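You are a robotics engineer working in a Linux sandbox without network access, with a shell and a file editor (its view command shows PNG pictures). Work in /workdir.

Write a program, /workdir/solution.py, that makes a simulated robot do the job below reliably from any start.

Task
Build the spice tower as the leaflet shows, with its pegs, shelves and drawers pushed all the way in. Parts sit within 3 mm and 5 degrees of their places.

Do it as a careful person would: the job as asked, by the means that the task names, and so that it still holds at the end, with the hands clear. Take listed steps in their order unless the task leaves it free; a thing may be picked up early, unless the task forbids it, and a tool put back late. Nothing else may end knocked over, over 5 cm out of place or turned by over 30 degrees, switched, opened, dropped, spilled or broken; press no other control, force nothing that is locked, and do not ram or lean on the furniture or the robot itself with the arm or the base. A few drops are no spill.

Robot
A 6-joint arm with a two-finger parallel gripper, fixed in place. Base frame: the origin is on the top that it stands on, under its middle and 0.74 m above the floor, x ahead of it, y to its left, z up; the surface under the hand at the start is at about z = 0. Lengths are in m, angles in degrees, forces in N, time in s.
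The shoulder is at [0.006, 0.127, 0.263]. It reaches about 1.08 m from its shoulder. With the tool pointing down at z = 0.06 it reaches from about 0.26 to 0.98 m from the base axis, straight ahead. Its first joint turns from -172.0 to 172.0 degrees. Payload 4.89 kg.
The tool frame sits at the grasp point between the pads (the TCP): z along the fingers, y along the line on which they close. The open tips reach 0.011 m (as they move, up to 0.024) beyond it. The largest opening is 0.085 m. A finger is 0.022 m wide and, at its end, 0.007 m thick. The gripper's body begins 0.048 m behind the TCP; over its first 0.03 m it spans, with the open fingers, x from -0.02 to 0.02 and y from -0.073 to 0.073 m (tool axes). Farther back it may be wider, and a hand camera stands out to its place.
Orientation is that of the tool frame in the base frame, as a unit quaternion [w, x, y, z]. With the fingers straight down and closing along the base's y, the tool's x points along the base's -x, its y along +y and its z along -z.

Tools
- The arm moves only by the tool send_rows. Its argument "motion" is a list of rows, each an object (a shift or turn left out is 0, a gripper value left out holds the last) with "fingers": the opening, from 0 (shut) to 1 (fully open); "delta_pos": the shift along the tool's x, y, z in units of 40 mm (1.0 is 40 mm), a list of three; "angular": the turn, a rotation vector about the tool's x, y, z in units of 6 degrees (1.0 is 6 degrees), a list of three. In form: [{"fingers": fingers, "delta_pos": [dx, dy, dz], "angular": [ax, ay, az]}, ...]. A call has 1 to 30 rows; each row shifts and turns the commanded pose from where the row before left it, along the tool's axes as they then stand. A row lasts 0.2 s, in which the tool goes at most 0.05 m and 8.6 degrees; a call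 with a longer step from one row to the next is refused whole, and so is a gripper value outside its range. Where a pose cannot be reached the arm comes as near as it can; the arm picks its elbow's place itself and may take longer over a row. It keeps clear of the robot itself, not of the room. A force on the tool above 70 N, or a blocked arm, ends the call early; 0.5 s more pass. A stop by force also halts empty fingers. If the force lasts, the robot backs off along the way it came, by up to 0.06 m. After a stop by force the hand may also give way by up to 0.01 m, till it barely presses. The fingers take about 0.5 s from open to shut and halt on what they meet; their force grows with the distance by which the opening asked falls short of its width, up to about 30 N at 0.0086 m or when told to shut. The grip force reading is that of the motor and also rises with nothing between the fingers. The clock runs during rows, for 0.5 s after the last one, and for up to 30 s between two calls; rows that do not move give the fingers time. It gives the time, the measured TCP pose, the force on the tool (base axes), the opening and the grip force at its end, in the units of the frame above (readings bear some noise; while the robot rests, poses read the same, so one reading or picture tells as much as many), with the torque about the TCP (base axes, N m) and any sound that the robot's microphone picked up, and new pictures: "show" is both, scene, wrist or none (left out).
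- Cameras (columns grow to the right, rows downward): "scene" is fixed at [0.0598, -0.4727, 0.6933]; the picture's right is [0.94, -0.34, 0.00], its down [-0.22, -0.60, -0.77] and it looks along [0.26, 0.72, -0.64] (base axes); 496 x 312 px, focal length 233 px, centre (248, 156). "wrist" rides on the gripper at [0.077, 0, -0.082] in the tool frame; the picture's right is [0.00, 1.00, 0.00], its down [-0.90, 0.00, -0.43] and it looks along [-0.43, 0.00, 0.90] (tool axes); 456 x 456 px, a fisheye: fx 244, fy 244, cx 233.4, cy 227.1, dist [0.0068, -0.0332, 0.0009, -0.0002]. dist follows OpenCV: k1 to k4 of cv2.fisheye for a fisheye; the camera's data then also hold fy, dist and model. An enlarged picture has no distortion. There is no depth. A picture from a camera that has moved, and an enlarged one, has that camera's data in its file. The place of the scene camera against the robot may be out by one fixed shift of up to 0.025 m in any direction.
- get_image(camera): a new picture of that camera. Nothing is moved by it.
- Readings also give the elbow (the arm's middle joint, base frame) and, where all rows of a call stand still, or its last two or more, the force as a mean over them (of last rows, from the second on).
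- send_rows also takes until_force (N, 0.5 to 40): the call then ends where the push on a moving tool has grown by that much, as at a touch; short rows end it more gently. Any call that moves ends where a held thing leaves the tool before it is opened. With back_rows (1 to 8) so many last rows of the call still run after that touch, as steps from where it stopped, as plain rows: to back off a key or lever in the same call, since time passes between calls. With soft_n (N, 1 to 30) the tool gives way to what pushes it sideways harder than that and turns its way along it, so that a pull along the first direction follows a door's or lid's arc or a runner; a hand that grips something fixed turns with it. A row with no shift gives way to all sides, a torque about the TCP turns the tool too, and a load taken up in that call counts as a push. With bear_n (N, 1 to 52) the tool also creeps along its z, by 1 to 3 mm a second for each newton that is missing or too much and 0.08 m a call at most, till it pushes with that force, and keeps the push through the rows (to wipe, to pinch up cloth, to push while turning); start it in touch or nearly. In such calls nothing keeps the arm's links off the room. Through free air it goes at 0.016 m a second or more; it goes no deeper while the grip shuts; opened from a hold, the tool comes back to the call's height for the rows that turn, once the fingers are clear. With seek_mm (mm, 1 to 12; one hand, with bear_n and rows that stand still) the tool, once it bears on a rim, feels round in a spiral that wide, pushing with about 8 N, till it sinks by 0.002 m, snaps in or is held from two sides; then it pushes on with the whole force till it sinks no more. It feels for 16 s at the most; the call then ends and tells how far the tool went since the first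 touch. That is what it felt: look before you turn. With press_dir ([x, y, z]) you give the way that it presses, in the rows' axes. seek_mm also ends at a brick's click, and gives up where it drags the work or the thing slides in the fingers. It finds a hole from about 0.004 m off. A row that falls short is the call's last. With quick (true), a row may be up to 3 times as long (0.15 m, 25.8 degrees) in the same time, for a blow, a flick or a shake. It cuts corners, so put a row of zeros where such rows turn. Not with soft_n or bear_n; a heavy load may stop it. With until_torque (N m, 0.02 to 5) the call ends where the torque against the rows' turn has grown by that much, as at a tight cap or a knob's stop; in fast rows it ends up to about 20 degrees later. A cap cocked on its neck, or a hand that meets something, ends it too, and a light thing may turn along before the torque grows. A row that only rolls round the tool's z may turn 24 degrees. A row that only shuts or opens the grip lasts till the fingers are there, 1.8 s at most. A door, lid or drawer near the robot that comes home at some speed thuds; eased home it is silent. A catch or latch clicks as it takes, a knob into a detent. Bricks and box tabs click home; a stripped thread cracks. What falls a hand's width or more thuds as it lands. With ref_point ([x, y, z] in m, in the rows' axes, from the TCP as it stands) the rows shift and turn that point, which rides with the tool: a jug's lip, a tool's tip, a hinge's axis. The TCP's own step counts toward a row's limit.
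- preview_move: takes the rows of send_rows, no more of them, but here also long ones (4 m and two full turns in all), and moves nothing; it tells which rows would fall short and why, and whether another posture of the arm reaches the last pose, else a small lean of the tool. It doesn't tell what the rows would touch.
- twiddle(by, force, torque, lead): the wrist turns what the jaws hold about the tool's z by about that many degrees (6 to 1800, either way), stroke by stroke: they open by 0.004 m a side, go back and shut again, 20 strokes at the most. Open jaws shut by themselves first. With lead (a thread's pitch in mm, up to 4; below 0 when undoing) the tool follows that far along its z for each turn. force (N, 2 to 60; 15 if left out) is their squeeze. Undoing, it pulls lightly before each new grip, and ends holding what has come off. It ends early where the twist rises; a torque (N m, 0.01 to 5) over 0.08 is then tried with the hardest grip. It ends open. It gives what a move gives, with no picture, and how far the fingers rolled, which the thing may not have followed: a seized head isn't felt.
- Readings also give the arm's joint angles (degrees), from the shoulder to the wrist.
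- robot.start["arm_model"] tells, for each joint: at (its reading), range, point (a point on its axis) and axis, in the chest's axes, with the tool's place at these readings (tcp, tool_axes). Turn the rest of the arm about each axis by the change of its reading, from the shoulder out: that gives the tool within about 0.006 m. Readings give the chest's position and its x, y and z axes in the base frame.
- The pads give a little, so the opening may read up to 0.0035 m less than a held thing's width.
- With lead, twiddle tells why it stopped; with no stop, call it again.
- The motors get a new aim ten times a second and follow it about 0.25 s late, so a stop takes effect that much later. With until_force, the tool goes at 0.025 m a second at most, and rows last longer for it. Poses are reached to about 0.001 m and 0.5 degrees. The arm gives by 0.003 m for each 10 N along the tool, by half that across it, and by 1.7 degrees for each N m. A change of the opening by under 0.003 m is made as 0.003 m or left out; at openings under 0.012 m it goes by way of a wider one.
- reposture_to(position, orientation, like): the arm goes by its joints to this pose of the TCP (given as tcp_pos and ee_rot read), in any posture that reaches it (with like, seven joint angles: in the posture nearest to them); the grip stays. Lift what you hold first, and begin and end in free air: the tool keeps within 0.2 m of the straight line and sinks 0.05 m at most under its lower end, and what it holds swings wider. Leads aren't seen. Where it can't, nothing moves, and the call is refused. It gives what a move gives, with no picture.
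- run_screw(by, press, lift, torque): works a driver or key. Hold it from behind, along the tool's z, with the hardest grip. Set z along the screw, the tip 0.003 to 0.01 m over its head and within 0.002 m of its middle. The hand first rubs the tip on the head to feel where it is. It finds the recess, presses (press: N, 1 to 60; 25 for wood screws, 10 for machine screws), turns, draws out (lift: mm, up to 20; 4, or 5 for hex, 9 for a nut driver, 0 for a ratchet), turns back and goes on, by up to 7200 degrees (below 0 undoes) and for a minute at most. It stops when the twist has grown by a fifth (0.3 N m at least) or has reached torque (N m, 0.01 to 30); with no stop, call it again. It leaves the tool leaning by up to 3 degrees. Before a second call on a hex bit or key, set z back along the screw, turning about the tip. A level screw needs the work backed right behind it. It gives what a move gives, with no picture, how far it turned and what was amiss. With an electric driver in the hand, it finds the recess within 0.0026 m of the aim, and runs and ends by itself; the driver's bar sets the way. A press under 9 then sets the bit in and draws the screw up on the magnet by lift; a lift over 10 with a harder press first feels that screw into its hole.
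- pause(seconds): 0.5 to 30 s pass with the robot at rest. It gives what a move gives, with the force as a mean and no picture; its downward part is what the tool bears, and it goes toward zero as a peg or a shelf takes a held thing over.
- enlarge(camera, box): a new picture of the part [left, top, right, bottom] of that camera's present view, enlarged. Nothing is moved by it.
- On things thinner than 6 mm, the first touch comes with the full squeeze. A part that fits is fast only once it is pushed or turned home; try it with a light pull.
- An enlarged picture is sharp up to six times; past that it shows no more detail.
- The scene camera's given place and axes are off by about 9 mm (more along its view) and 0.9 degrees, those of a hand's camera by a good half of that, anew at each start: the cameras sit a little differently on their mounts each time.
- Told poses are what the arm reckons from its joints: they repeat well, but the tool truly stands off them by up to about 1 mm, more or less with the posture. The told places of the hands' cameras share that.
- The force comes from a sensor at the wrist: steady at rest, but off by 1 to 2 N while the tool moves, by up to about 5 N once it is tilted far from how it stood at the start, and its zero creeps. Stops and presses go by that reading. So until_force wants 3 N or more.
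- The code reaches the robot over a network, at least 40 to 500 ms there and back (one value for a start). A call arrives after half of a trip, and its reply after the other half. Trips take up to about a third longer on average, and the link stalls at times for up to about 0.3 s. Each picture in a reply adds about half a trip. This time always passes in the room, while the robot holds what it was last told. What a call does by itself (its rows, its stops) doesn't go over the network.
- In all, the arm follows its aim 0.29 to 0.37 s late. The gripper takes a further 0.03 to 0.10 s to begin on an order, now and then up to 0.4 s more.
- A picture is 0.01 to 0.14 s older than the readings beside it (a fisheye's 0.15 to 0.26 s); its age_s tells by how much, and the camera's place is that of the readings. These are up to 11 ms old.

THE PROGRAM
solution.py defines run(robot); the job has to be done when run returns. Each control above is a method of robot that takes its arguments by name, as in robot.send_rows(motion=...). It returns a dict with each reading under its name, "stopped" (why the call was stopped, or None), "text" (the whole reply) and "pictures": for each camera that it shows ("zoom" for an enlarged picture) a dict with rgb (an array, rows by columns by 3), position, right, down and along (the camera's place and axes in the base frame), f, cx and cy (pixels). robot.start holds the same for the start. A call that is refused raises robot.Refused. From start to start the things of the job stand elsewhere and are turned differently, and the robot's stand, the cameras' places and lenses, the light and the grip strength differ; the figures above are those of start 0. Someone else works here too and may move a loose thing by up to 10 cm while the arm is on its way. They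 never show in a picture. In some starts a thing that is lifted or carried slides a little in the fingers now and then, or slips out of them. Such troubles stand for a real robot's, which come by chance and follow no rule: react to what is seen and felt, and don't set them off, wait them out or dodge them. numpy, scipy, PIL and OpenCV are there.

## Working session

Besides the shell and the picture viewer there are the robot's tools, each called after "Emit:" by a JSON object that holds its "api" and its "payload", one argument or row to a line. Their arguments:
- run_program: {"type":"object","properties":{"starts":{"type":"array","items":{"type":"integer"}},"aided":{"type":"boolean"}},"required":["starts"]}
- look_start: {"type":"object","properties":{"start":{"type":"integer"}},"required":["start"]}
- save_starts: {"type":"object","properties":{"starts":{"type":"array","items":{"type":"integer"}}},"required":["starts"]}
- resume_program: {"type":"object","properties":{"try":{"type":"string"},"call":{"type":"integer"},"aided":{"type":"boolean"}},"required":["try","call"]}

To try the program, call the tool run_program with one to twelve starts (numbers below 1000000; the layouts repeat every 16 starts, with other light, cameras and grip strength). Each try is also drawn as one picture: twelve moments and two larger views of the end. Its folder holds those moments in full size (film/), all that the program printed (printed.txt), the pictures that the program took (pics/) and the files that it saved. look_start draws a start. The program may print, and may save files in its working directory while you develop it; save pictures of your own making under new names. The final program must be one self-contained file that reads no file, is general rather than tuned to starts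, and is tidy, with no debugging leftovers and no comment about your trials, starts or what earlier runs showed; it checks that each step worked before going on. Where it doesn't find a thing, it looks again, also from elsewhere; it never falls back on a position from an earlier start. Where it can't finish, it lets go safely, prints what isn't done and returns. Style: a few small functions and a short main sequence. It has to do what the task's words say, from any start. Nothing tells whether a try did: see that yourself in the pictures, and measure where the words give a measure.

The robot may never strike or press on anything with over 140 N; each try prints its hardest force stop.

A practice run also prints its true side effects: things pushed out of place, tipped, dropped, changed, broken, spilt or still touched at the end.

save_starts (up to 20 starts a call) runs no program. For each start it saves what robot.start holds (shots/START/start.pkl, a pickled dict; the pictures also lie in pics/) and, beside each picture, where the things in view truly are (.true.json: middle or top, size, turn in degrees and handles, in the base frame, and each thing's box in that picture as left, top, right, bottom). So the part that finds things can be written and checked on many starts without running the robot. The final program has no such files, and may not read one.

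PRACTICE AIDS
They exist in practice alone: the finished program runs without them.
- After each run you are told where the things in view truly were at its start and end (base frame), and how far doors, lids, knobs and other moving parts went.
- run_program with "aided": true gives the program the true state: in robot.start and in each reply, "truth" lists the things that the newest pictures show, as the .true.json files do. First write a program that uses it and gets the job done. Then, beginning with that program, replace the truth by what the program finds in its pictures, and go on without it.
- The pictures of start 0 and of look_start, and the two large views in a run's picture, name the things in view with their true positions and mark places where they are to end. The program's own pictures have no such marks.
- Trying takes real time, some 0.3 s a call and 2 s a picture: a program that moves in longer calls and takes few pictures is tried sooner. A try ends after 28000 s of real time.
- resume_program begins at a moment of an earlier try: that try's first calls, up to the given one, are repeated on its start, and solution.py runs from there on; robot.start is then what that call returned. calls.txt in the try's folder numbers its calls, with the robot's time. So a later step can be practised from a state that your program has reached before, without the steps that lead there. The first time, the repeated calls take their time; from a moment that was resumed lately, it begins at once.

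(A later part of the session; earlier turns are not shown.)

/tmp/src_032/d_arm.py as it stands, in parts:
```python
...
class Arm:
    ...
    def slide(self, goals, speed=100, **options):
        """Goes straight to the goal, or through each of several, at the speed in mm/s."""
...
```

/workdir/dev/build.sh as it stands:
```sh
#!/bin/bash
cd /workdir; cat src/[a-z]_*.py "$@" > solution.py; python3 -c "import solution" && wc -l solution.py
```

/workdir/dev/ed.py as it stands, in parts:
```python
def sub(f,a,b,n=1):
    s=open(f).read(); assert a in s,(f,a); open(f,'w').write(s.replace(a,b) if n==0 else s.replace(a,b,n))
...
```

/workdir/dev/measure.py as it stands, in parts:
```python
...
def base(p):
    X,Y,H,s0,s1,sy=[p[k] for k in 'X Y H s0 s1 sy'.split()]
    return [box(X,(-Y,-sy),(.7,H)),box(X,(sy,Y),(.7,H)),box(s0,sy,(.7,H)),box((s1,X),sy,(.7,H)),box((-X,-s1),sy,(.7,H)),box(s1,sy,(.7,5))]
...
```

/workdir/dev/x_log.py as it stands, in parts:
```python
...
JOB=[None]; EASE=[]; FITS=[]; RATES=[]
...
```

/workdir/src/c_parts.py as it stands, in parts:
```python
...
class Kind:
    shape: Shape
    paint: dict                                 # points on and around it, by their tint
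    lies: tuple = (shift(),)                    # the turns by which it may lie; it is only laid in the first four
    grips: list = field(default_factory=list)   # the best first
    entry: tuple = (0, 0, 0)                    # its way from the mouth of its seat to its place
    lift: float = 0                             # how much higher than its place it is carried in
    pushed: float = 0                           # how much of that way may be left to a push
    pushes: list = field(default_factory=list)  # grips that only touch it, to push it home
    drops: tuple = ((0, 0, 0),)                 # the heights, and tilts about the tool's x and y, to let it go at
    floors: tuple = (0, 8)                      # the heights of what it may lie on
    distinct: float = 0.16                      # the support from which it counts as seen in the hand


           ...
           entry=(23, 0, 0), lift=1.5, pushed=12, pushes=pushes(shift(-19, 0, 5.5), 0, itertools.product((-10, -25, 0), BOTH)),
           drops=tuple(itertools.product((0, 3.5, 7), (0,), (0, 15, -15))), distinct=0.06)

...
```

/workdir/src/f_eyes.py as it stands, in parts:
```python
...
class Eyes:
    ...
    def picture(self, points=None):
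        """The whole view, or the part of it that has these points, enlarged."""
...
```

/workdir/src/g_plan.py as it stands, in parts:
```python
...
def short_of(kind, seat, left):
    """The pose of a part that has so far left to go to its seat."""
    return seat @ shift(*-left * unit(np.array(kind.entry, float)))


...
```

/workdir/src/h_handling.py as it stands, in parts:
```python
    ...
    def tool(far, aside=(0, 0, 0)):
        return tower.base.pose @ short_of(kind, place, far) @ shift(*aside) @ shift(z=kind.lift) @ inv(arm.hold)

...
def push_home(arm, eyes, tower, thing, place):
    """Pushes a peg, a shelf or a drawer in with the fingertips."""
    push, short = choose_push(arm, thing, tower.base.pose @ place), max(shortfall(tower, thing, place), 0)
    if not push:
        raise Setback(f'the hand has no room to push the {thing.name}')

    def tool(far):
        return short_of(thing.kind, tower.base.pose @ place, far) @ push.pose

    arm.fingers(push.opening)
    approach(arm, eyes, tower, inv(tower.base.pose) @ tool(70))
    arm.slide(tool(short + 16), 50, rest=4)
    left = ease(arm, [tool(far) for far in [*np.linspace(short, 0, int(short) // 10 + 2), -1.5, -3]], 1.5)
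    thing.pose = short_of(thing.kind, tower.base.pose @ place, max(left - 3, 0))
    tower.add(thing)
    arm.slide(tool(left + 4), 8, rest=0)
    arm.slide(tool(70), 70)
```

```bash
cd /workdir; cat src/e_vision.py
```

```text
# ---------------------------------------------------------------- seeing

BINS = 12    # edge directions that are told apart
RANDOM = np.random.default_rng(0)
TINTS = {    # middles and half widths of lightness, warmth and redness, all from the logs of the colours
    'white': ((5.35, 0.09, -0.03), (0.65, 0.11, 0.06)), 'pale': ((5.1, 0.37, -0.085), (0.7, 0.13, 0.06)),
    'brown': ((4.7, 0.53, 0.01), (0.8, 0.24, 0.075)), 'black': ((4.1, 0.22, 0.03), (0.75, 0.18, 0.12)),
    'blue': ((5.0, -0.2, -0.05), (0.9, 0.25, 0.09)), 'green': ((5.0, 0.1, -0.42), (0.9, 0.2, 0.23)),
    'yellow': ((5.1, 0.6, -0.4), (1.0, 0.24, 0.22))}
LIGHTS = [(0.62, -0.09), (1, -0.1), (1, -0.01), (1, 0.08)]    # share and cast of the warmth: glaring, cool, plain, warm
HUES = np.float32([[1 / 3, 1, 1], [1 / 3, 0, -2], [1 / 3, -1, 1]])    # turns tones into lightness, warmth and redness
MOUNT_SIGMAS = np.array([4, 4, 9, 0.5, 0.5, 0.5])       # how far the camera may sit off, in its own axes
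SWIVEL_SIGMAS = np.array([0.4, 0.3, 0.4, 0.5, 0.5, 0.5])  # what is left of that about the TCP once the pads are seen
ARM_SIGMAS = np.array([0.7, 0.7, 0.7, 0.12, 0.12, 0.12])


def toned(colours):
    return np.log(np.float32(colours) + 30)


def colour_of(hue):
    return np.exp(hue @ inv(HUES)) - 30


def tinted(tones, tint, gains):
    """How well the tones go with the tint under each of the lights, from -1 to 1. They may be cut off at white."""
    middle, widths = np.float32(TINTS[tint])
    fits = []
    for share, cast in LIGHTS:
        own = toned(gains * colour_of(middle * (1, share, 1) + (0.4 * (1 - share), cast, 0.2 * cast)))
        cut_off = (own + (tones - own).max(-1, keepdims=True) - toned(255)).clip(0)
        fits.append(3.5 - 3 * norm((tones + cut_off - own) @ HUES / widths, axis=-1))
    return np.clip(fits, -1, 1)


def edge_strengths(tones):
    """For each direction of the normal, how sharp a straight edge runs through each pixel (0 to 1)."""
    gx, gy = (cv2.Sobel(tones, -1, *order, scale=1 / 8) for order in ((1, 0), (0, 1)))
    v, u = np.mgrid[-4:5, -4:5]
    maps = []
    for angle in np.arange(BINS) * np.pi / BINS:
        c, s = float(np.cos(angle)), float(np.sin(angle))
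        line = np.exp(-2 * (u * c + v * s) ** 2 - (v * c - u * s) ** 2 / 10)
        slope = cv2.filter2D(gx * c + gy * s, -1, line / line.sum())
        slope = np.sqrt(cv2.transform(slope * slope, np.ones((1, 3))))
        maps.append((slope - cv2.GaussianBlur(slope, (0, 0), 3)).clip(0))
    maps = np.array(maps)
    maps = (maps - 0.6 * np.roll(maps, BINS // 2, 0) - 0.3 * maps.max(0)).clip(0)
    return maps / (maps + 0.012)


def votes(strengths, slack):
    """How much more of an edge there is within the slack of each pixel than all around."""
    disc = cv2.getStructuringElement(cv2.MORPH_ELLIPSE, (2 * slack + 1,) * 2)
    spread = (cv2.blur(cv2.dilate(strength, disc), (slack | 1,) * 2) for strength in strengths)
    return np.array([image - cv2.blur(image, (8 * slack + 9,) * 2) for image in spread])


def direction_bins(ways):
    return np.round(np.arctan2(ways[..., 0], -ways[..., 1]) * BINS / np.pi).astype(int) % BINS


def sample(image, pixels):
    pixels = (pixels - 0.5).astype(np.float32)
    return cv2.remap(image, pixels[..., 0], pixels[..., 1], cv2.INTER_LINEAR, borderMode=cv2.BORDER_REPLICATE)


@dataclass
class Camera:
    lens: np.ndarray             # its pose in the tool frame
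    sigmas: np.ndarray           # how far it may still be off in one picture
    gains: tuple = (1, 1, 1)     # how much brighter than usual its red, green and blue are


class Picture:
    """A picture of the wrist camera, with the pose and opening of the hand that took it."""

    def __init__(self, data, camera, tool, width):
        self.focal, self.centre, self.dist = data['f'], np.array([data['cx'], data['cy']]), data.get('dist')
        self.camera, self.tool, self.width = camera, tool, width
        self.hand = [(hand_shape(round(width), False), tool)]
        self.tones = cv2.GaussianBlur(toned(data['rgb']), (0, 0), 0.7)
        self.cache = {}

    @property
    def pose(self):
        return self.tool @ self.camera.lens

    @property
    def eye(self):
        return self.pose[:3, 3]

    def votes(self, slack):
        if slack not in self.cache:
            self.cache[slack] = votes(self.votes(0), slack) if slack else edge_strengths(self.tones)
        return self.cache[slack]

    def colours(self, points):
        return sample(self.tones, self.pixels(points)[None])[0]

    def pixels(self, points):
        local = apply(inv(self.pose), points)
        if self.dist is None:
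            return self.centre + self.focal * local[..., :2] / local[..., 2:].clip(1)
        angle = np.arctan2(norm(local[..., :2], axis=-1, keepdims=True), local[..., 2:]).clip(max=1.5)
        return self.centre + self.focal * unit(local[..., :2]) * angle * np.polyval([*self.dist[::-1], 1], angle ** 2)

    def shows(self, points, others=()):
        """Which points are in the frame and not behind the hand or the other (shape, pose) pairs."""
        pixels = self.pixels(points)
        seen = ((pixels > 4) & (pixels < np.subtract(self.tones.shape[1::-1], 4))).all(1)
        if self.dist is not None:
            seen &= norm(pixels - self.centre, axis=1) < self.focal
        for shape, pose in (*self.hand, *others):
            seen[seen] = ~shape.hides(apply(inv(pose), points[seen]), apply(inv(pose), self.eye), 0.5)
        return seen

    def shows_of(self, shape, pose, points, others=()):
        """Which of these points of a shape, given in its own axes, can be seen."""
        seen = self.shows(apply(pose, points), others)
        seen[seen] = ~shape.hides(points[seen], apply(inv(pose), self.eye), -0.1)
        return seen


class Outline:
    """The edges of a shape that a picture should show, and how they move with its pose."""

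    def __init__(self, shape, pose, picture, others):
        seen = picture.shows_of(shape, pose, shape.points, others)
        points = shape.points[seen]
        self.picture, self.pixels = picture, picture.pixels(apply(pose, points))
        self.rates = np.stack([(picture.pixels(apply(pose @ step(change), points)) - self.pixels) * 100
                               for change in np.eye(6) / 100], axis=-1)
        ways = np.einsum('nij,nj->ni', self.rates[..., :3], shape.ways[seen])
        self.scale = picture.focal / norm(apply(pose, shape.middle) - picture.eye)
        self.weights = (norm(ways, axis=1) / self.scale).clip(max=1)
        self.normals, self.bins = unit(ways)[:, ::-1] * [-1, 1], direction_bins(ways)
        self.across = np.einsum('ni,nij->nj', self.normals, self.rates)
        self.crosswise = self.weights * ((self.bins - np.bincount(self.bins, self.weights, BINS).argmax() + 1) % BINS > 2)
        self.shares = self.weights / (self.weights.sum() + 3) + self.crosswise / (self.crosswise.sum() + 3)

    def votes(self, changes, slack, some=slice(None)):
        """The picture's votes for some of the edge points after each of the pose changes."""
        maps = self.picture.votes(slack)
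        pixels = np.float32(self.pixels[some, :, None]) + np.float32(self.rates[some]) @ np.float32(changes).T
        u, v = (pixels[:, k].astype(np.int32).clip(0, maps.shape[2 - k] - 1) for k in (0, 1))
        return maps.take((np.int32(self.bins[some, None]) * maps.shape[1] + v) * maps.shape[2] + u)

    def offsets(self, reach):
        """How far from each edge point the picture has an edge, and how trusty that is."""
        steps = np.arange(-reach - 2, reach + 3)
        line = self.pixels[:, None] + steps[:, None] * self.normals[:, None]
        along = self.normals[:, None, ::-1] * [1, -1]
        profile = np.mean([sample(self.picture.tones, line + side * along) for side in (-2, 0, 2)], axis=0)
        slope = norm(profile[:, 2:] - profile[:, :-2], axis=-1) / 2
        before, here, after = slope[:, :-2], slope[:, 1:-1], slope[:, 2:]
        merit = (here >= np.maximum(before, after)) * here / (here + 0.08) * np.exp(-(steps[2:-2] / reach) ** 2)
        best = np.arange(len(merit)), merit.argmax(1)
        fine = (before - after)[best] / (2 * (before - 2 * here + after)[best].clip(max=-1e-6))
        sharp = (merit[best] > 0) * here[best] ** 2 / (here[best] ** 2 + 0.04 ** 2)
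        return steps[2:-2][best[1]] + fine.clip(-0.5, 0.5), sharp * self.weights / (1 + self.scale) ** 2


def doubt_about(frame, *sigmas):
    """The covariance of a pose that is unsure by the six sigmas along and about a frame's axes."""
    ways = np.kron(np.eye(2), frame[:3, :3])
    ways[:3, 3:] = np.radians(np.cross(frame[:3, 3], frame[:3, :3].T).T)
    return ways @ np.diag(np.square(sigmas)) @ ways.T


@dataclass
class Match:
    pose: np.ndarray
    doubt: np.ndarray    # the covariance of a change of the pose, in its own axes
    support: float = 0   # how well the pictures bear out its edges, the crosswise ones too; about 0 to 0.6
    seen: float = 0      # the share of all its edges that was in view


def best_guess(outlines, doubt):
    """The likeliest change of pose, by trying many at random around the best ones so far."""
    pool, spread, weight = np.zeros((1, 6)), doubt, inv(doubt)
    some = slice(None, None, 1 + sum(len(outline.pixels) for outline in outlines) // 300)
    for _ in range(4):
        changes = np.vstack([pool, pool[RANDOM.integers(len(pool), size=1500)]
                             + RANDOM.multivariate_normal(np.zeros(6), spread, 1500, method='eigh')])
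        merits = 0
        for outline in outlines:
            scatter = np.sqrt(np.einsum('ni,ij,nj->n', outline.across, spread, outline.across).mean())
            merits += outline.shares[some] @ outline.votes(changes, 2 ** int(np.log2(scatter / 2.5).clip(0, 3)), some)
        merits /= sum(outline.shares[some].sum() for outline in outlines)
        pool = changes[np.argsort(0.004 * ((changes @ weight) * changes).sum(1) - merits)[:40]]
        spread = spread * 0.2
    return pool[0]


def fit(shape, guess, doubt, pictures, others=()):
    """Fits the shape's edges to the pictures, starting from a guess with that covariance."""
    change, known = np.zeros(6), inv(doubt)
    for reach in (0, 4, 3, 2):
        outlines = [Outline(shape, guess @ step(change), picture, others) for picture in pictures]
        outlines = [outline for outline in outlines if len(outline.pixels) >= 12]
        if not outlines:
            return Match(guess, doubt)
        if not reach:
            change = best_guess(outlines, doubt)
            continue
        (offsets, trust), move = np.hstack([outline.offsets(reach) for outline in outlines]), np.zeros(6)
        across = np.vstack([outline.across for outline in outlines])
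        for _ in range(4):
            weights = trust / (1 + (3 * (offsets - across @ move) / reach) ** 2)
            known = inv(doubt) + across.T * weights @ across
            move = np.linalg.solve(known, across.T @ (weights * offsets) - inv(doubt) @ change)
        change = change + move
    found = np.hstack([outline.votes([move], 1 + (outline.scale > 2.5))[:, 0] for outline in outlines])
    weights = np.hstack([(outline.weights, outline.crosswise) for outline in outlines])
    return Match(guess @ step(change), inv(known), (weights @ found / (weights.sum(1) + 3)).min(),
                 len(found) / len(shape.points) / len(pictures))


def fit_plainest(shape, guess, doubts, pictures, others=()):
    """Fits with each of the ever wider covariances; a wider one has to fit clearly better to win."""
    matches = [fit(shape, guess, doubt, pictures, others) for doubt in doubts]
    return matches[np.argmax([match.support - 0.03 * np.sqrt(rank) for rank, match in enumerate(matches)])]


def paint_support(kind, pose, pictures, others=()):
    """How well the colours go with the thing at this pose, from -1 to 1."""
    means = []
    for tint, points in kind.paint.items():
        seen = np.hstack([picture.shows_of(kind.shape, pose, points, others) for picture in pictures])
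        tones = np.vstack([picture.colours(apply(pose, points)) for picture in pictures])
        means.append(tinted(tones, tint, pictures[0].camera.gains) @ seen / (seen.sum() + 0.5))
    return np.min(means, axis=0).max()


def overhead(pictures, corner, cells, cell, height, tints, others):
    """Edge votes, and the fit of each tint, on a level grid, as means over the pictures that show a cell."""
    v, u = np.mgrid[:cells, :cells]
    points = np.dstack([corner[0] + u * cell, corner[1] + v * cell, np.full(u.shape, height)])
    total, count, coarse = 0, 0, points[2::5, 2::5]
    for picture in pictures:
        shown = cv2.resize(np.float32(picture.shows(coarse.reshape(-1, 3), others).reshape(coarse.shape[:2])), u.shape)
        blur = 0.4 * cell * picture.focal / norm(points[cells // 2, cells // 2] - picture.eye)
        tones = sample(cv2.GaussianBlur(picture.tones, (0, 0), blur), picture.pixels(points))
        total += shown * np.vstack([votes(edge_strengths(tones), 1), *[tinted(tones, tint, picture.camera.gains) for tint in tints]])
        count += shown
    return np.split(np.int16(200 * total / count.clip(1)), BINS + len(LIGHTS) * np.arange(len(tints)))


def off_the_table(pictures, corner, cells, cell):
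    """Which cells of a level grid are neither pale nor white, nor amid such ground."""
    v, u = np.mgrid[-80:cells * cell + 80:5, -80:cells * cell + 80:5]
    points = np.c_[corner[0] + u.ravel(), corner[1] + v.ravel(), np.zeros(u.size)]
    light = False
    for picture, tint in itertools.product(pictures, ('pale', 'white')):
        tones = sample(picture.tones, picture.pixels(points).reshape(*u.shape, 2))
        light |= picture.shows(points).reshape(u.shape) & (tinted(tones, tint, picture.camera.gains).max(0) > 0)
    table = cv2.morphologyEx(cv2.medianBlur(np.uint8(light), 5), cv2.MORPH_CLOSE,
                             cv2.getStructuringElement(cv2.MORPH_ELLIPSE, (31, 31)))
    return cv2.resize(table[16:-16, 16:-16], (cells, cells)) == 0


def scan(kind, lie, pictures, centre, reach, others):
    """The poses near the centre at which a thing, lying so, best explains what is seen from above, the best first."""
    shape, up = kind.shape, lie[2, :3]
    cell = min(shape.radius / 20, 2.5 if shape.radius < 150 else 6)
    cells, rim, corner = int(2 * reach / cell), int(1.15 * shape.radius / cell) + 2, np.array(centre[:2]) - reach

    def uppermost(points):
        return ~shape.hides(points + 0.5 * up, 1e5 * up, 0.1)

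    edges = np.flatnonzero((abs(shape.ways @ up) < 0.6) & uppermost(shape.points))
    edges = edges[::1 + len(edges) // 120]
    groups = [apply(lie, shape.points[edges])] + [apply(lie, points[uppermost(points)]) for points in kind.paint.values()]
    top = groups[0][:, 2].max()

    @lru_cache(maxsize=None)
    def maps(level):
        return overhead(pictures, corner - rim * cell, cells + 2 * rim, cell, top - 3 * cell * level, kind.paint, others)

    def mean(group, yaw, layers):
        total = 0
        offsets = apply(turn(z=yaw), groups[group]) / cell * (1, 1, -1 / 3) + (rim, rim, top / cell / 3)
        for (u, v, level), layer in zip(offsets.round().astype(int).tolist(), layers):
            total += maps(level)[group][layer, v:v + cells, u:u + cells]
        return total / np.float32(200 * len(groups[group]))

    scores = np.zeros((72, cells, cells), np.float32)
    for k in range(72):
        paints = [mean(group, 5 * k, itertools.repeat(slice(None))) for group in range(1, len(groups))]
        scores[k] = mean(0, 5 * k, direction_bins(shape.ways[edges] @ (turn(z=5 * k) @ lie)[:3, :3].T))
        scores[k] += 0.4 * np.min(paints, axis=0).max(0).clip(max=0.7)
    scores[:, off_the_table(pictures, corner, cells, cell)] = -1
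    for _ in range(16):
        k, v, u = np.unravel_index(scores.argmax(), scores.shape)
        yield shift(*corner + cell * np.array([u, v])) @ turn(z=5 * k) @ lie
        scores[np.arange(k - 5, k + 6) % 72, max(v - 8, 0):v + 9, max(u - 8, 0):u + 9] = -1


def lying(shape, lie, height):
    """The pose of a shape that is turned so and rests at that height, its middle over the origin."""
    return shape.set_on(shift(*-apply(lie, shape.middle)) @ lie, height)


def scenery(things):
    """The (shape, pose) pairs of those things that may stand in the way of a look."""
    return [(thing.kind.shape, thing.pose) for thing in things if thing.name not in BOARDS]


def doubt_at_rest(shape, pose, *sigmas):
    """The covariance of a pose that is unsure along and about the base frame's axes through the shape's middle."""
    return doubt_about(inv(pose) @ shift(*apply(pose, shape.middle)), *sigmas)


def apart(shape, matches):
    """Of the sorted ratings and poses, those that are the best at their place."""
    middles = np.array([apply(match[1], shape.middle) for match in matches])
    return [match for k, match in enumerate(matches) if (norm(middles[:k] - middles[k], axis=1) > 25).all()]


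def recognise(kind, pictures, centre, reach, things):
    """Ratings and poses, the best first, of what looks like this kind and is none of the known things."""
    shape, small = kind.shape, kind.shape.radius < 150
    others = scenery(things)
    tall = [other for other in others if other[0].radius > 150]
    rivals = others if small else [(thing.kind.shape, thing.pose) for thing in things]

    def rated(guess, odds, sigmas):
        match = fit(shape, guess, doubt_at_rest(shape, guess, *sigmas), pictures, others)
        return match.support + 0.25 * min(paint_support(kind, match.pose, pictures, others), 0.3) + odds, match.pose, odds

    def best(matches):
        boards = [(GROUND, thing.pose) for thing in things if thing.name in BOARDS]
        matches = [(rating - 0.15 * (small and any(collide(shape, pose, *other) for other in others)), pose, odds)
                   for rating, pose, odds in matches
                   if not (small and (shape.foot(pose) < -4 or any(collide(shape, pose, *board) for board in boards)))]
        return sorted(matches, key=lambda match: -match[0])

    level = []
    for rank, lie in enumerate(kind.lies):
        fresh = (pose for pose in scan(kind, lying(shape, lie, np.mean(kind.floors)), pictures, centre, reach, tall)
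                 if not any(encloses(*rival, apply(pose, shape.middle)) for rival in rivals))
        level += [rated(guess, -0.005 * rank, (3, 3, 5, 0.5, 0.5, 3) if small else (6, 6, 1, 0.2, 0.2, 3))
                  for guess in itertools.islice(fresh, 2 + 5 // (1 + rank))]
    matches = sorted(level, key=lambda match: -match[0])
    for _, pose, odds in matches[:4] + level[:2] + apart(shape, matches)[1:reach // 40] if small else []:
        floor = min(kind.floors, key=lambda height: abs(height - shape.foot(pose)))
        matches += [rated(shape.set_on(pose, floor - 0.4), odds + 0.02, (1, 1, 0.3, 0.5, 0.5, 1)),
                    rated(pose, odds - 0.03, (4, 4, 4, 6, 6, 4)), rated(pose, odds - 0.04, (4, 4, 4, 15, 15, 6))]
    for rating, pose, odds in best(matches)[:3] + apart(shape, best(matches))[1:reach // 60] if small else []:
        matches += [rated(pose, min(odds, -0.04), (4, 4, 6, 5, 5, 3))] if rating < 0.45 else []
    return [match[:2] for match in best(matches)]


def collide(shape, pose, other, place):
    """Whether two shapes, each at its pose, reach well into each other."""
    return norm(apply(pose, shape.middle) - apply(place, other.middle)) < shape.radius + other.radius and min(
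        other.distance(apply(inv(place) @ pose, shape.points)).min(), shape.distance(apply(inv(pose) @ place, other.points)).min()) < -4.5


def encloses(shape, pose, point):
    local = apply(inv(pose), point)
    return ((local > shape.low - 2) & (local < shape.high + 2)).all()


def calibrate_on_table(camera, pictures):
    """Finds the camera's colour gains from the table, which is the commonest pale thing in the pictures."""
    points = box(tuple(range(100, 900, 15)), tuple(range(-900, 500, 15)), (0,))
    seen = np.vstack([picture.colours(points[picture.shows(points)]) for picture in pictures]) @ HUES
    hue = usual = np.array(TINTS['pale'][0])
    for spread in np.linspace(1, 0.5, 8):
        hue = np.average(seen, 0, np.exp(-norm((seen - hue) / (0.4, 0.16, 0.1) / spread, axis=1) ** 2))
    camera.gains = colour_of(hue) / colour_of(usual)


def calibrate_on_pads(camera, pictures):
    """Finds where the camera sits from the finger pads in its pictures."""
    for picture, share in zip(map(copy, pictures), (1, 0.4, 0.2)):
        picture.hand = []
        match = fit(pad_shape(picture.width), picture.tool, doubt_about(camera.lens, *share * MOUNT_SIGMAS), [picture])
        camera.lens = inv(match.pose) @ picture.tool @ camera.lens


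def calibrate_on_base(camera, pictures, base):
    """Finds how the camera is turned from pictures of the base. Gives the base's pose and the worst misfit."""
    start, base_sigmas = camera.lens, np.array([6, 6, 1, 0.1, 0.1, 3])
    for share in (1, 0.5, 0.25):
        views, flat = [], levelled(base)
        for picture in pictures:
            doubt = doubt_about(inv(flat) @ picture.tool, *ARM_SIGMAS + share * SWIVEL_SIGMAS) + np.diag((share * base_sigmas) ** 2)
            match = fit(BASE.shape, flat, doubt, [picture])
            weight = np.linalg.cholesky(inv(match.doubt + doubt_about(inv(flat) @ picture.tool, *0.6 * ARM_SIGMAS))).T
            views.append((picture.tool, inv(picture.tool @ camera.lens) @ match.pose, weight))

        def misfits(x):
            return np.concatenate([weight @ between(tool @ step(x[:6]) @ start @ seen, flat @ step(x[6:]))
                                   for tool, seen, weight in views] + [x / np.r_[SWIVEL_SIGMAS, base_sigmas]])

        result = least_squares(misfits, np.zeros(12), loss='soft_l1')
        camera.lens, base = step(result.x[:6]) @ start, flat @ step(result.x[6:])
    camera.sigmas = ARM_SIGMAS
    return base, abs(result.fun).max()
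```

```bash
cd /workdir; cat dev/sum.py; python3 dev/sum.py 032 | grep -A1 '^==' | cut -c1-260; ls runs/032_start74
```

```text
"sum.py NNN [start...] : anomalies of the runs"
exec(open('/workdir/dev/lib.py').read())
import re
np.set_printoptions(precision=1,suppress=True,linewidth=200)
MID={'side':[0,0,91.5],'top':[0,0,19],'peg':[0,0,9],'shelf':[0,0,0]}
def verdict(R):
    last={}
    for e in R.L[-14:]:
        for t in e['truth'] or []:
            n=NAMES.get(t['name']); c=np.array(t['centre'])*1000
            last[n]=[u for u in last.get(n,[]) if norm(np.array(u['centre'])*1000-c)>25]+[t]
    if 'base' not in last: return 'no truth'
    b=last['base'][-1]; Bp=shift(*np.array(b['centre'][:2])*1000)@turn(z=b['yaw']); out=[]
    for n,k,pl in PLAN:
        want=apply(pl,MID.get(n,[0,-1,23]))
        d=min((apply(inv(Bp),np.array(t['centre'])*1000)-want for t in last.get(n,[])),key=norm,default=np.full(3,99.))
        out.append(f'{n[:2]}{norm(d):.1f}' if norm(d)<2.3 else f'{n.upper()}{d.round(1)}')
    return ' '.join(out)
v='-v' in sys.argv; args=[a for a in sys.argv[1:] if a!='-v']
for d in sorted(glob.glob(f'/workdir/runs/{args[0]}_start*'),key=lambda d:int(d.split('start')[1])):
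    if args[1:] and d.split('start')[1] not in args[1:]: continue
    lines=open(d+'/log.txt').read().split('\n'); out=[]; ctx=''; low={}
    for l in lines:
        m=re.match(r'\[(\d+) p(-?\d+) t(\d+)\]\s+(\S+)(.*)',l)
        if not m:
            if l.strip(): out.append(l[:150])
            continue
        k,rest=m[4],m[5]; bad=False
        if k in('insert','push_home','lay_down','take'): ctx=k
        e=re.search(r'err\[(.*?)\]',rest); err=norm(np.array(e[1].split(),float)) if e else 0
        f=re.search(r'\[(.*?)\]',rest); sup=max([float(x) for x in re.findall(r'-?[\d.]+',f[1])],default=0) if f and k in('confirm','hold','tower','inspect') else 99
        if k in('##','stop','logfail'): bad=True
        elif k=='spot': bad='True' not in rest or err>4.5
        elif k=='discover': low['d'+rest.split()[0][:2]]=re.search(r'\[(.*?)\]',rest)[1]; bad=err>12
        elif k=='calib': bad=float(rest.split()[1])>2.5 or err>3
        elif k in('confirm','hold','tower','inspect'):
            bad=err>(4.2 if v else 5) or sup<24; low[k[:4]]=min(low.get(k[:4],99),int(sup))
        elif k=='ease' and ctx=='insert':
            Fs=[norm(np.array(x.split(),float)) for x in re.findall(r'\[(.*?)\]',rest.split('F')[1])]
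            bad=max(Fs,default=0)>2 or float(rest.split()[0].replace('EXC','9'))>2; rest=rest.split('off')[0]+str(np.array(Fs))
        if bad: out.append(f'  [{m[1]} p{m[2]}] {k}'+re.sub(r'\s+',' ',rest)[:125])
    print('==',d.split('/')[-1],lines[-2][:40],'regrips',sum(' lay_down' in l for l in lines),'pushes',sum(' push_home' in l for l in lines),' '.join(f'{k}{x}' for k,x in low.items())); print('  ',verdict(Run(d.split('/')[-1])))
    n=60 if v else 9
    print('\n'.join(out[:n])+(f'\n  ... {len(out)-n} more' if len(out)>n else ''))
== 032_start66 [655 p212 t1532] END cpu 265.96 regrips 6 pushes 7 dba0.49 dle0.45 dpa0.4 ddr0.36 conf28 hold19 towe26 insp31
   si0.5 si0.5 to0.0 pe2.0 pe1.0 sh0.0 sh1.0 gr1.4 ye1.0 bl1.0
--
== 032_start67 [628 p188 t1365] END cpu 225.03 regrips 5 pushes 9 dba0.41 dle0.58 dpa0.39 ddr0.37 conf24 hold16 towe28 insp30
   si0.6 si0.9 to0.0 pe0.5 pe0.5 sh0.4 sh0.4 gr1.1 ye1.1 bl1.1
--
== 032_start71 [656 p200 t1334] END cpu 195.28 regrips 7 pushes 9 dba0.42 dle0.58 dpa0.37 ddr0.36 conf0 hold31 towe26 insp26
   si1.1 si1.1 to0.0 pe1.0 pe1.4 sh1.0 sh1.0 gr1.4 ye1.4 bl1.4
--
== 032_start72 [666 p205 t1460] END cpu 235.49 regrips 8 pushes 7 dba0.45 dle0.54 dpa0.4 ddr0.39 conf26 hold26 towe12 insp28
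   si0.6 si0.9 to1.0 pe1.2 pe1.2 sh1.0 sh1.0 gr1.4 ye1.7 bl1.4
--
== 032_start73 [587 p177 t1367] END cpu 199.48 regrips 4 pushes 9 dba0.48 dle0.51 dpa0.33 ddr0.33 conf32 hold23 towe25 insp20
   si0.8 si1.1 to1.0 pe1.8 pe1.4 sh1.1 sh1.1 gr1.4 ye1.5 bl1.5
--
== 032_start74 [527 p160 t1260] END cpu 173.48 regrips 2 pushes 7 dba0.46 dle0.56 dpa0.43 ddr0.42 conf33 hold24 towe30 insp34
   si0.5 si0.5 to0.0 pe1.0 pe1.0 sh0.2 sh0.2 gr1.1 ye1.1 bl1.1
--
== 032_start75 [632 p193 t1363] END cpu 244.28 regrips 5 pushes 9 dba0.44 dle0.53 dpa0.38 ddr0.45 conf1 hold26 towe10 insp31
   si0.9 si1.4 to0.0 pe1.3 PEG[2.1 1.1 0. ] sh1.0 sh1.0 gr1.4 ye1.4 bl1.4
--
== 032_start76 [347 p116 t851] END cpu 169.16 regrips 3 pushes 3 dba0.55 dle0.55 dpa0.41 ddr0.43 conf29 hold28 towe24 insp0
   si0.6 si0.6 to0.0 pe1.1 pe1.1 sh0.3 SHELF[ -0.3   0.  -58. ] GREEN DRAWER[  0.6 256.3 -17. ] YELLOW DRAWER[ -4.8 420.8 -78. ] BLUE DRAWER[ -13.9  169.9 -132. ]
--
== 032_start77 [588 p182 t1268] END cpu 175.40 regrips 4 pushes 9 dba0.54 dle0.54 dpa0.42 ddr0.39 conf27 hold21 towe21 insp29
   si0.9 si1.4 to0.0 pe0.8 pe1.6 sh1.0 sh1.0 gr1.4 ye1.9 bl1.9
--
== 032_start78 [686 p209 t1544] END cpu 215.33 regrips 7 pushes 10 dba0.46 dle0.6 dpa0.4 ddr0.43 conf28 hold18 towe25 insp24
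   si1.3 si1.4 to1.0 pe0.8 PEG[2.1 1.1 0. ] sh1.2 sh1.2 gr1.4 ye1.4 bl1.4
--
== 032_start79 [601 p183 t1224] END cpu 205.74 regrips 4 pushes 9 dba0.38 dle0.6 dpa0.41 ddr0.41 conf27 hold34 towe28 insp28
   si0.8 si0.7 to0.0 pe0.7 pe0.7 sh0.6 sh0.6 gr1.2 ye1.2 bl1.2
--
== 032_start80 [678 p204 t1416] END cpu 209.27 regrips 6 pushes 9 dba0.48 dle0.57 dpa0.44 ddr0.42 conf22 hold22 towe20 insp25
   si0.7 si0.9 to1.0 pe1.3 pe1.8 sh0.8 sh0.8 gr1.3 ye1.2 bl1.2
calls.txt
film
film.png
log.pkl
log.txt
pics
printed.txt
snaps.pkl
solution.py
```

```bash
cd /workdir; grep -n -A12 'STEP 3 peg' runs/032_start74/log.txt | head -5 >/dev/null; for s in 74 75 77; do echo == $s; awk '/STEP 3 peg/{f=1} /STEP 5 shelf/{f=0} f' runs/032_start$s/log.txt | grep -A4 push_home | grep -E 'ease|inspect' | head -4| sed 's/  */ /g' | cut -c1-260; done
```

```text
== 74
[244 p88 t614] ease 0.13 off [ 0. 0. -0.2 0.1 -0. -0. ] F [ 0.4 -0. -0.1] [-0.1 -0.3 0. ] [ 0.1 -0.2 0.2] [0.3 0.7 0.6]
[282 p98 t689] ease 0.46 off [ 0.3 0.3 -0.2 0.2 0.1 0.2] F [ 0.2 -0.3 0.2] [-0.2 0.3 -0.1] [-0.1 0.3 -0.1] [0.1 0. 0.6]
== 75
[244 p89 t559] ease 0.10 off [0.1 0.1 0.4 0. 0.2 0.1] F [0.9 0.8 0.4] [0.2 0.1 0.2] [-0.1 0.1 -0.3] [0.4 0.3 0.2]
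[294 p103 t657] ease 0.17 off [ 0.1 -0.3 -0.1 -0.2 -0.1 -0.1] F [ 0.1 -0.4 0.3] [-0.3 0.1 -0.8] [-0.4 -0.6 0.1] [-0.1 -0.4 0.3]
[600 p183 t1298] ease -0.19 off [-0.1 0. -0.1 -0. 0.1 0.1] F [ 0.5 -0.1 0.2] [0.5 0.5 0. ] [ 0.1 1. -0. ] [ 0.2 0.1 -0.1]
== 77
[247 p90 t596] ease 0.85 off [ 0.5 0. -0.3 0.1 -0.3 0. ] F [-0.2 0.1 0.2] [ 0.1 -0.2 0.1] [-0. -0.2 0.3] [ 0.2 -0.3 0.3]
[284 p100 t669] ease 0.35 off [ 0.2 0.1 -0.1 -0. 0.2 -0.1] F [0.3 0.4 0.1] [ 0.3 0.1 -0.4] [ 0. -0.4 -0.1] [ 0.4 -0.3 -0.1]
[558 p172 t1212] ease -0.49 off [-0.2 -0.2 0.4 0. -0.2 -0. ] F [ 0.4 -0.2 0.5] [0.1 0. 0.2] [0.1 0.1 0.3] [0.5 0.1 0. ]
```

```bash
cd /workdir; cat dev/ed.py; cat > /tmp/e.py <<'EOF'
exec(open('dev/ed.py').read())
sub(H,"""    left = ease(arm, [tool(far) for far in [*np.linspace(short, 0, int(short) // 10 + 2), -1.5, -3]], 1.5)
    thing.pose = short_of(thing.kind, tower.base.pose @ place, max(left - 3, 0))
""","""    beyond = -np.arange(1.5, thing.kind.sway + 1, 1.5)
    left = ease(arm, [tool(far) for far in [*np.linspace(short, 0, int(short) // 10 + 2), *beyond]], 1.5) + beyond[-1]
    thing.pose = short_of(thing.kind, tower.base.pose @ place, max(left, 0))
""")
sub(H,"arm.slide(tool(left + 4), 8, rest=0)","arm.slide(tool(max(left, -3) + 7), 8, rest=0)")
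sub(C,"""    pushes: list = field(default_factory=list)  # grips that only touch it, to push it home
""","""    pushes: list = field(default_factory=list)  # grips that only touch it, to push it home
    sway: float = 3                             # how far the tower may give way to that push
""")
sub(C,"""(0,), (0, 15, -15))), distinct=0.06)""","""(0,), (0, 15, -15))), sway=6, distinct=0.06)""")
EOF
python3 /tmp/e.py
cat > dev/x_peg.py <<'EOF'


_ease2=ease
def ease(arm,poses,*a,**k):
    r=_ease2(arm,poses,*a,**k)
    if TAG[0]=='push_home' and arm.width<5:
        TAG[0]='pegend'; JOB[0].eyes.picture(); TAG[0]='push_home'
    return r
EOF
dev/build.sh dev/x_log.py dev/x_peg.py; rm -rf /tmp/src_034; cp -r src /tmp/src_034
```

```text
def sub(f,a,b,n=1):
    s=open(f).read(); assert a in s,(f,a); open(f,'w').write(s.replace(a,b) if n==0 else s.replace(a,b,n))
def cut(f,a,b,new):
    s=open(f).read(); i=s.index(a); j=s.index(b,i) if b else len(s); open(f,'w').write(s[:i]+new+s[j:])
A,B,C,D,E,F,G,H,I=sorted(__import__('glob').glob('/workdir/src/[a-i]_*.py'))
1954 solution.py
```

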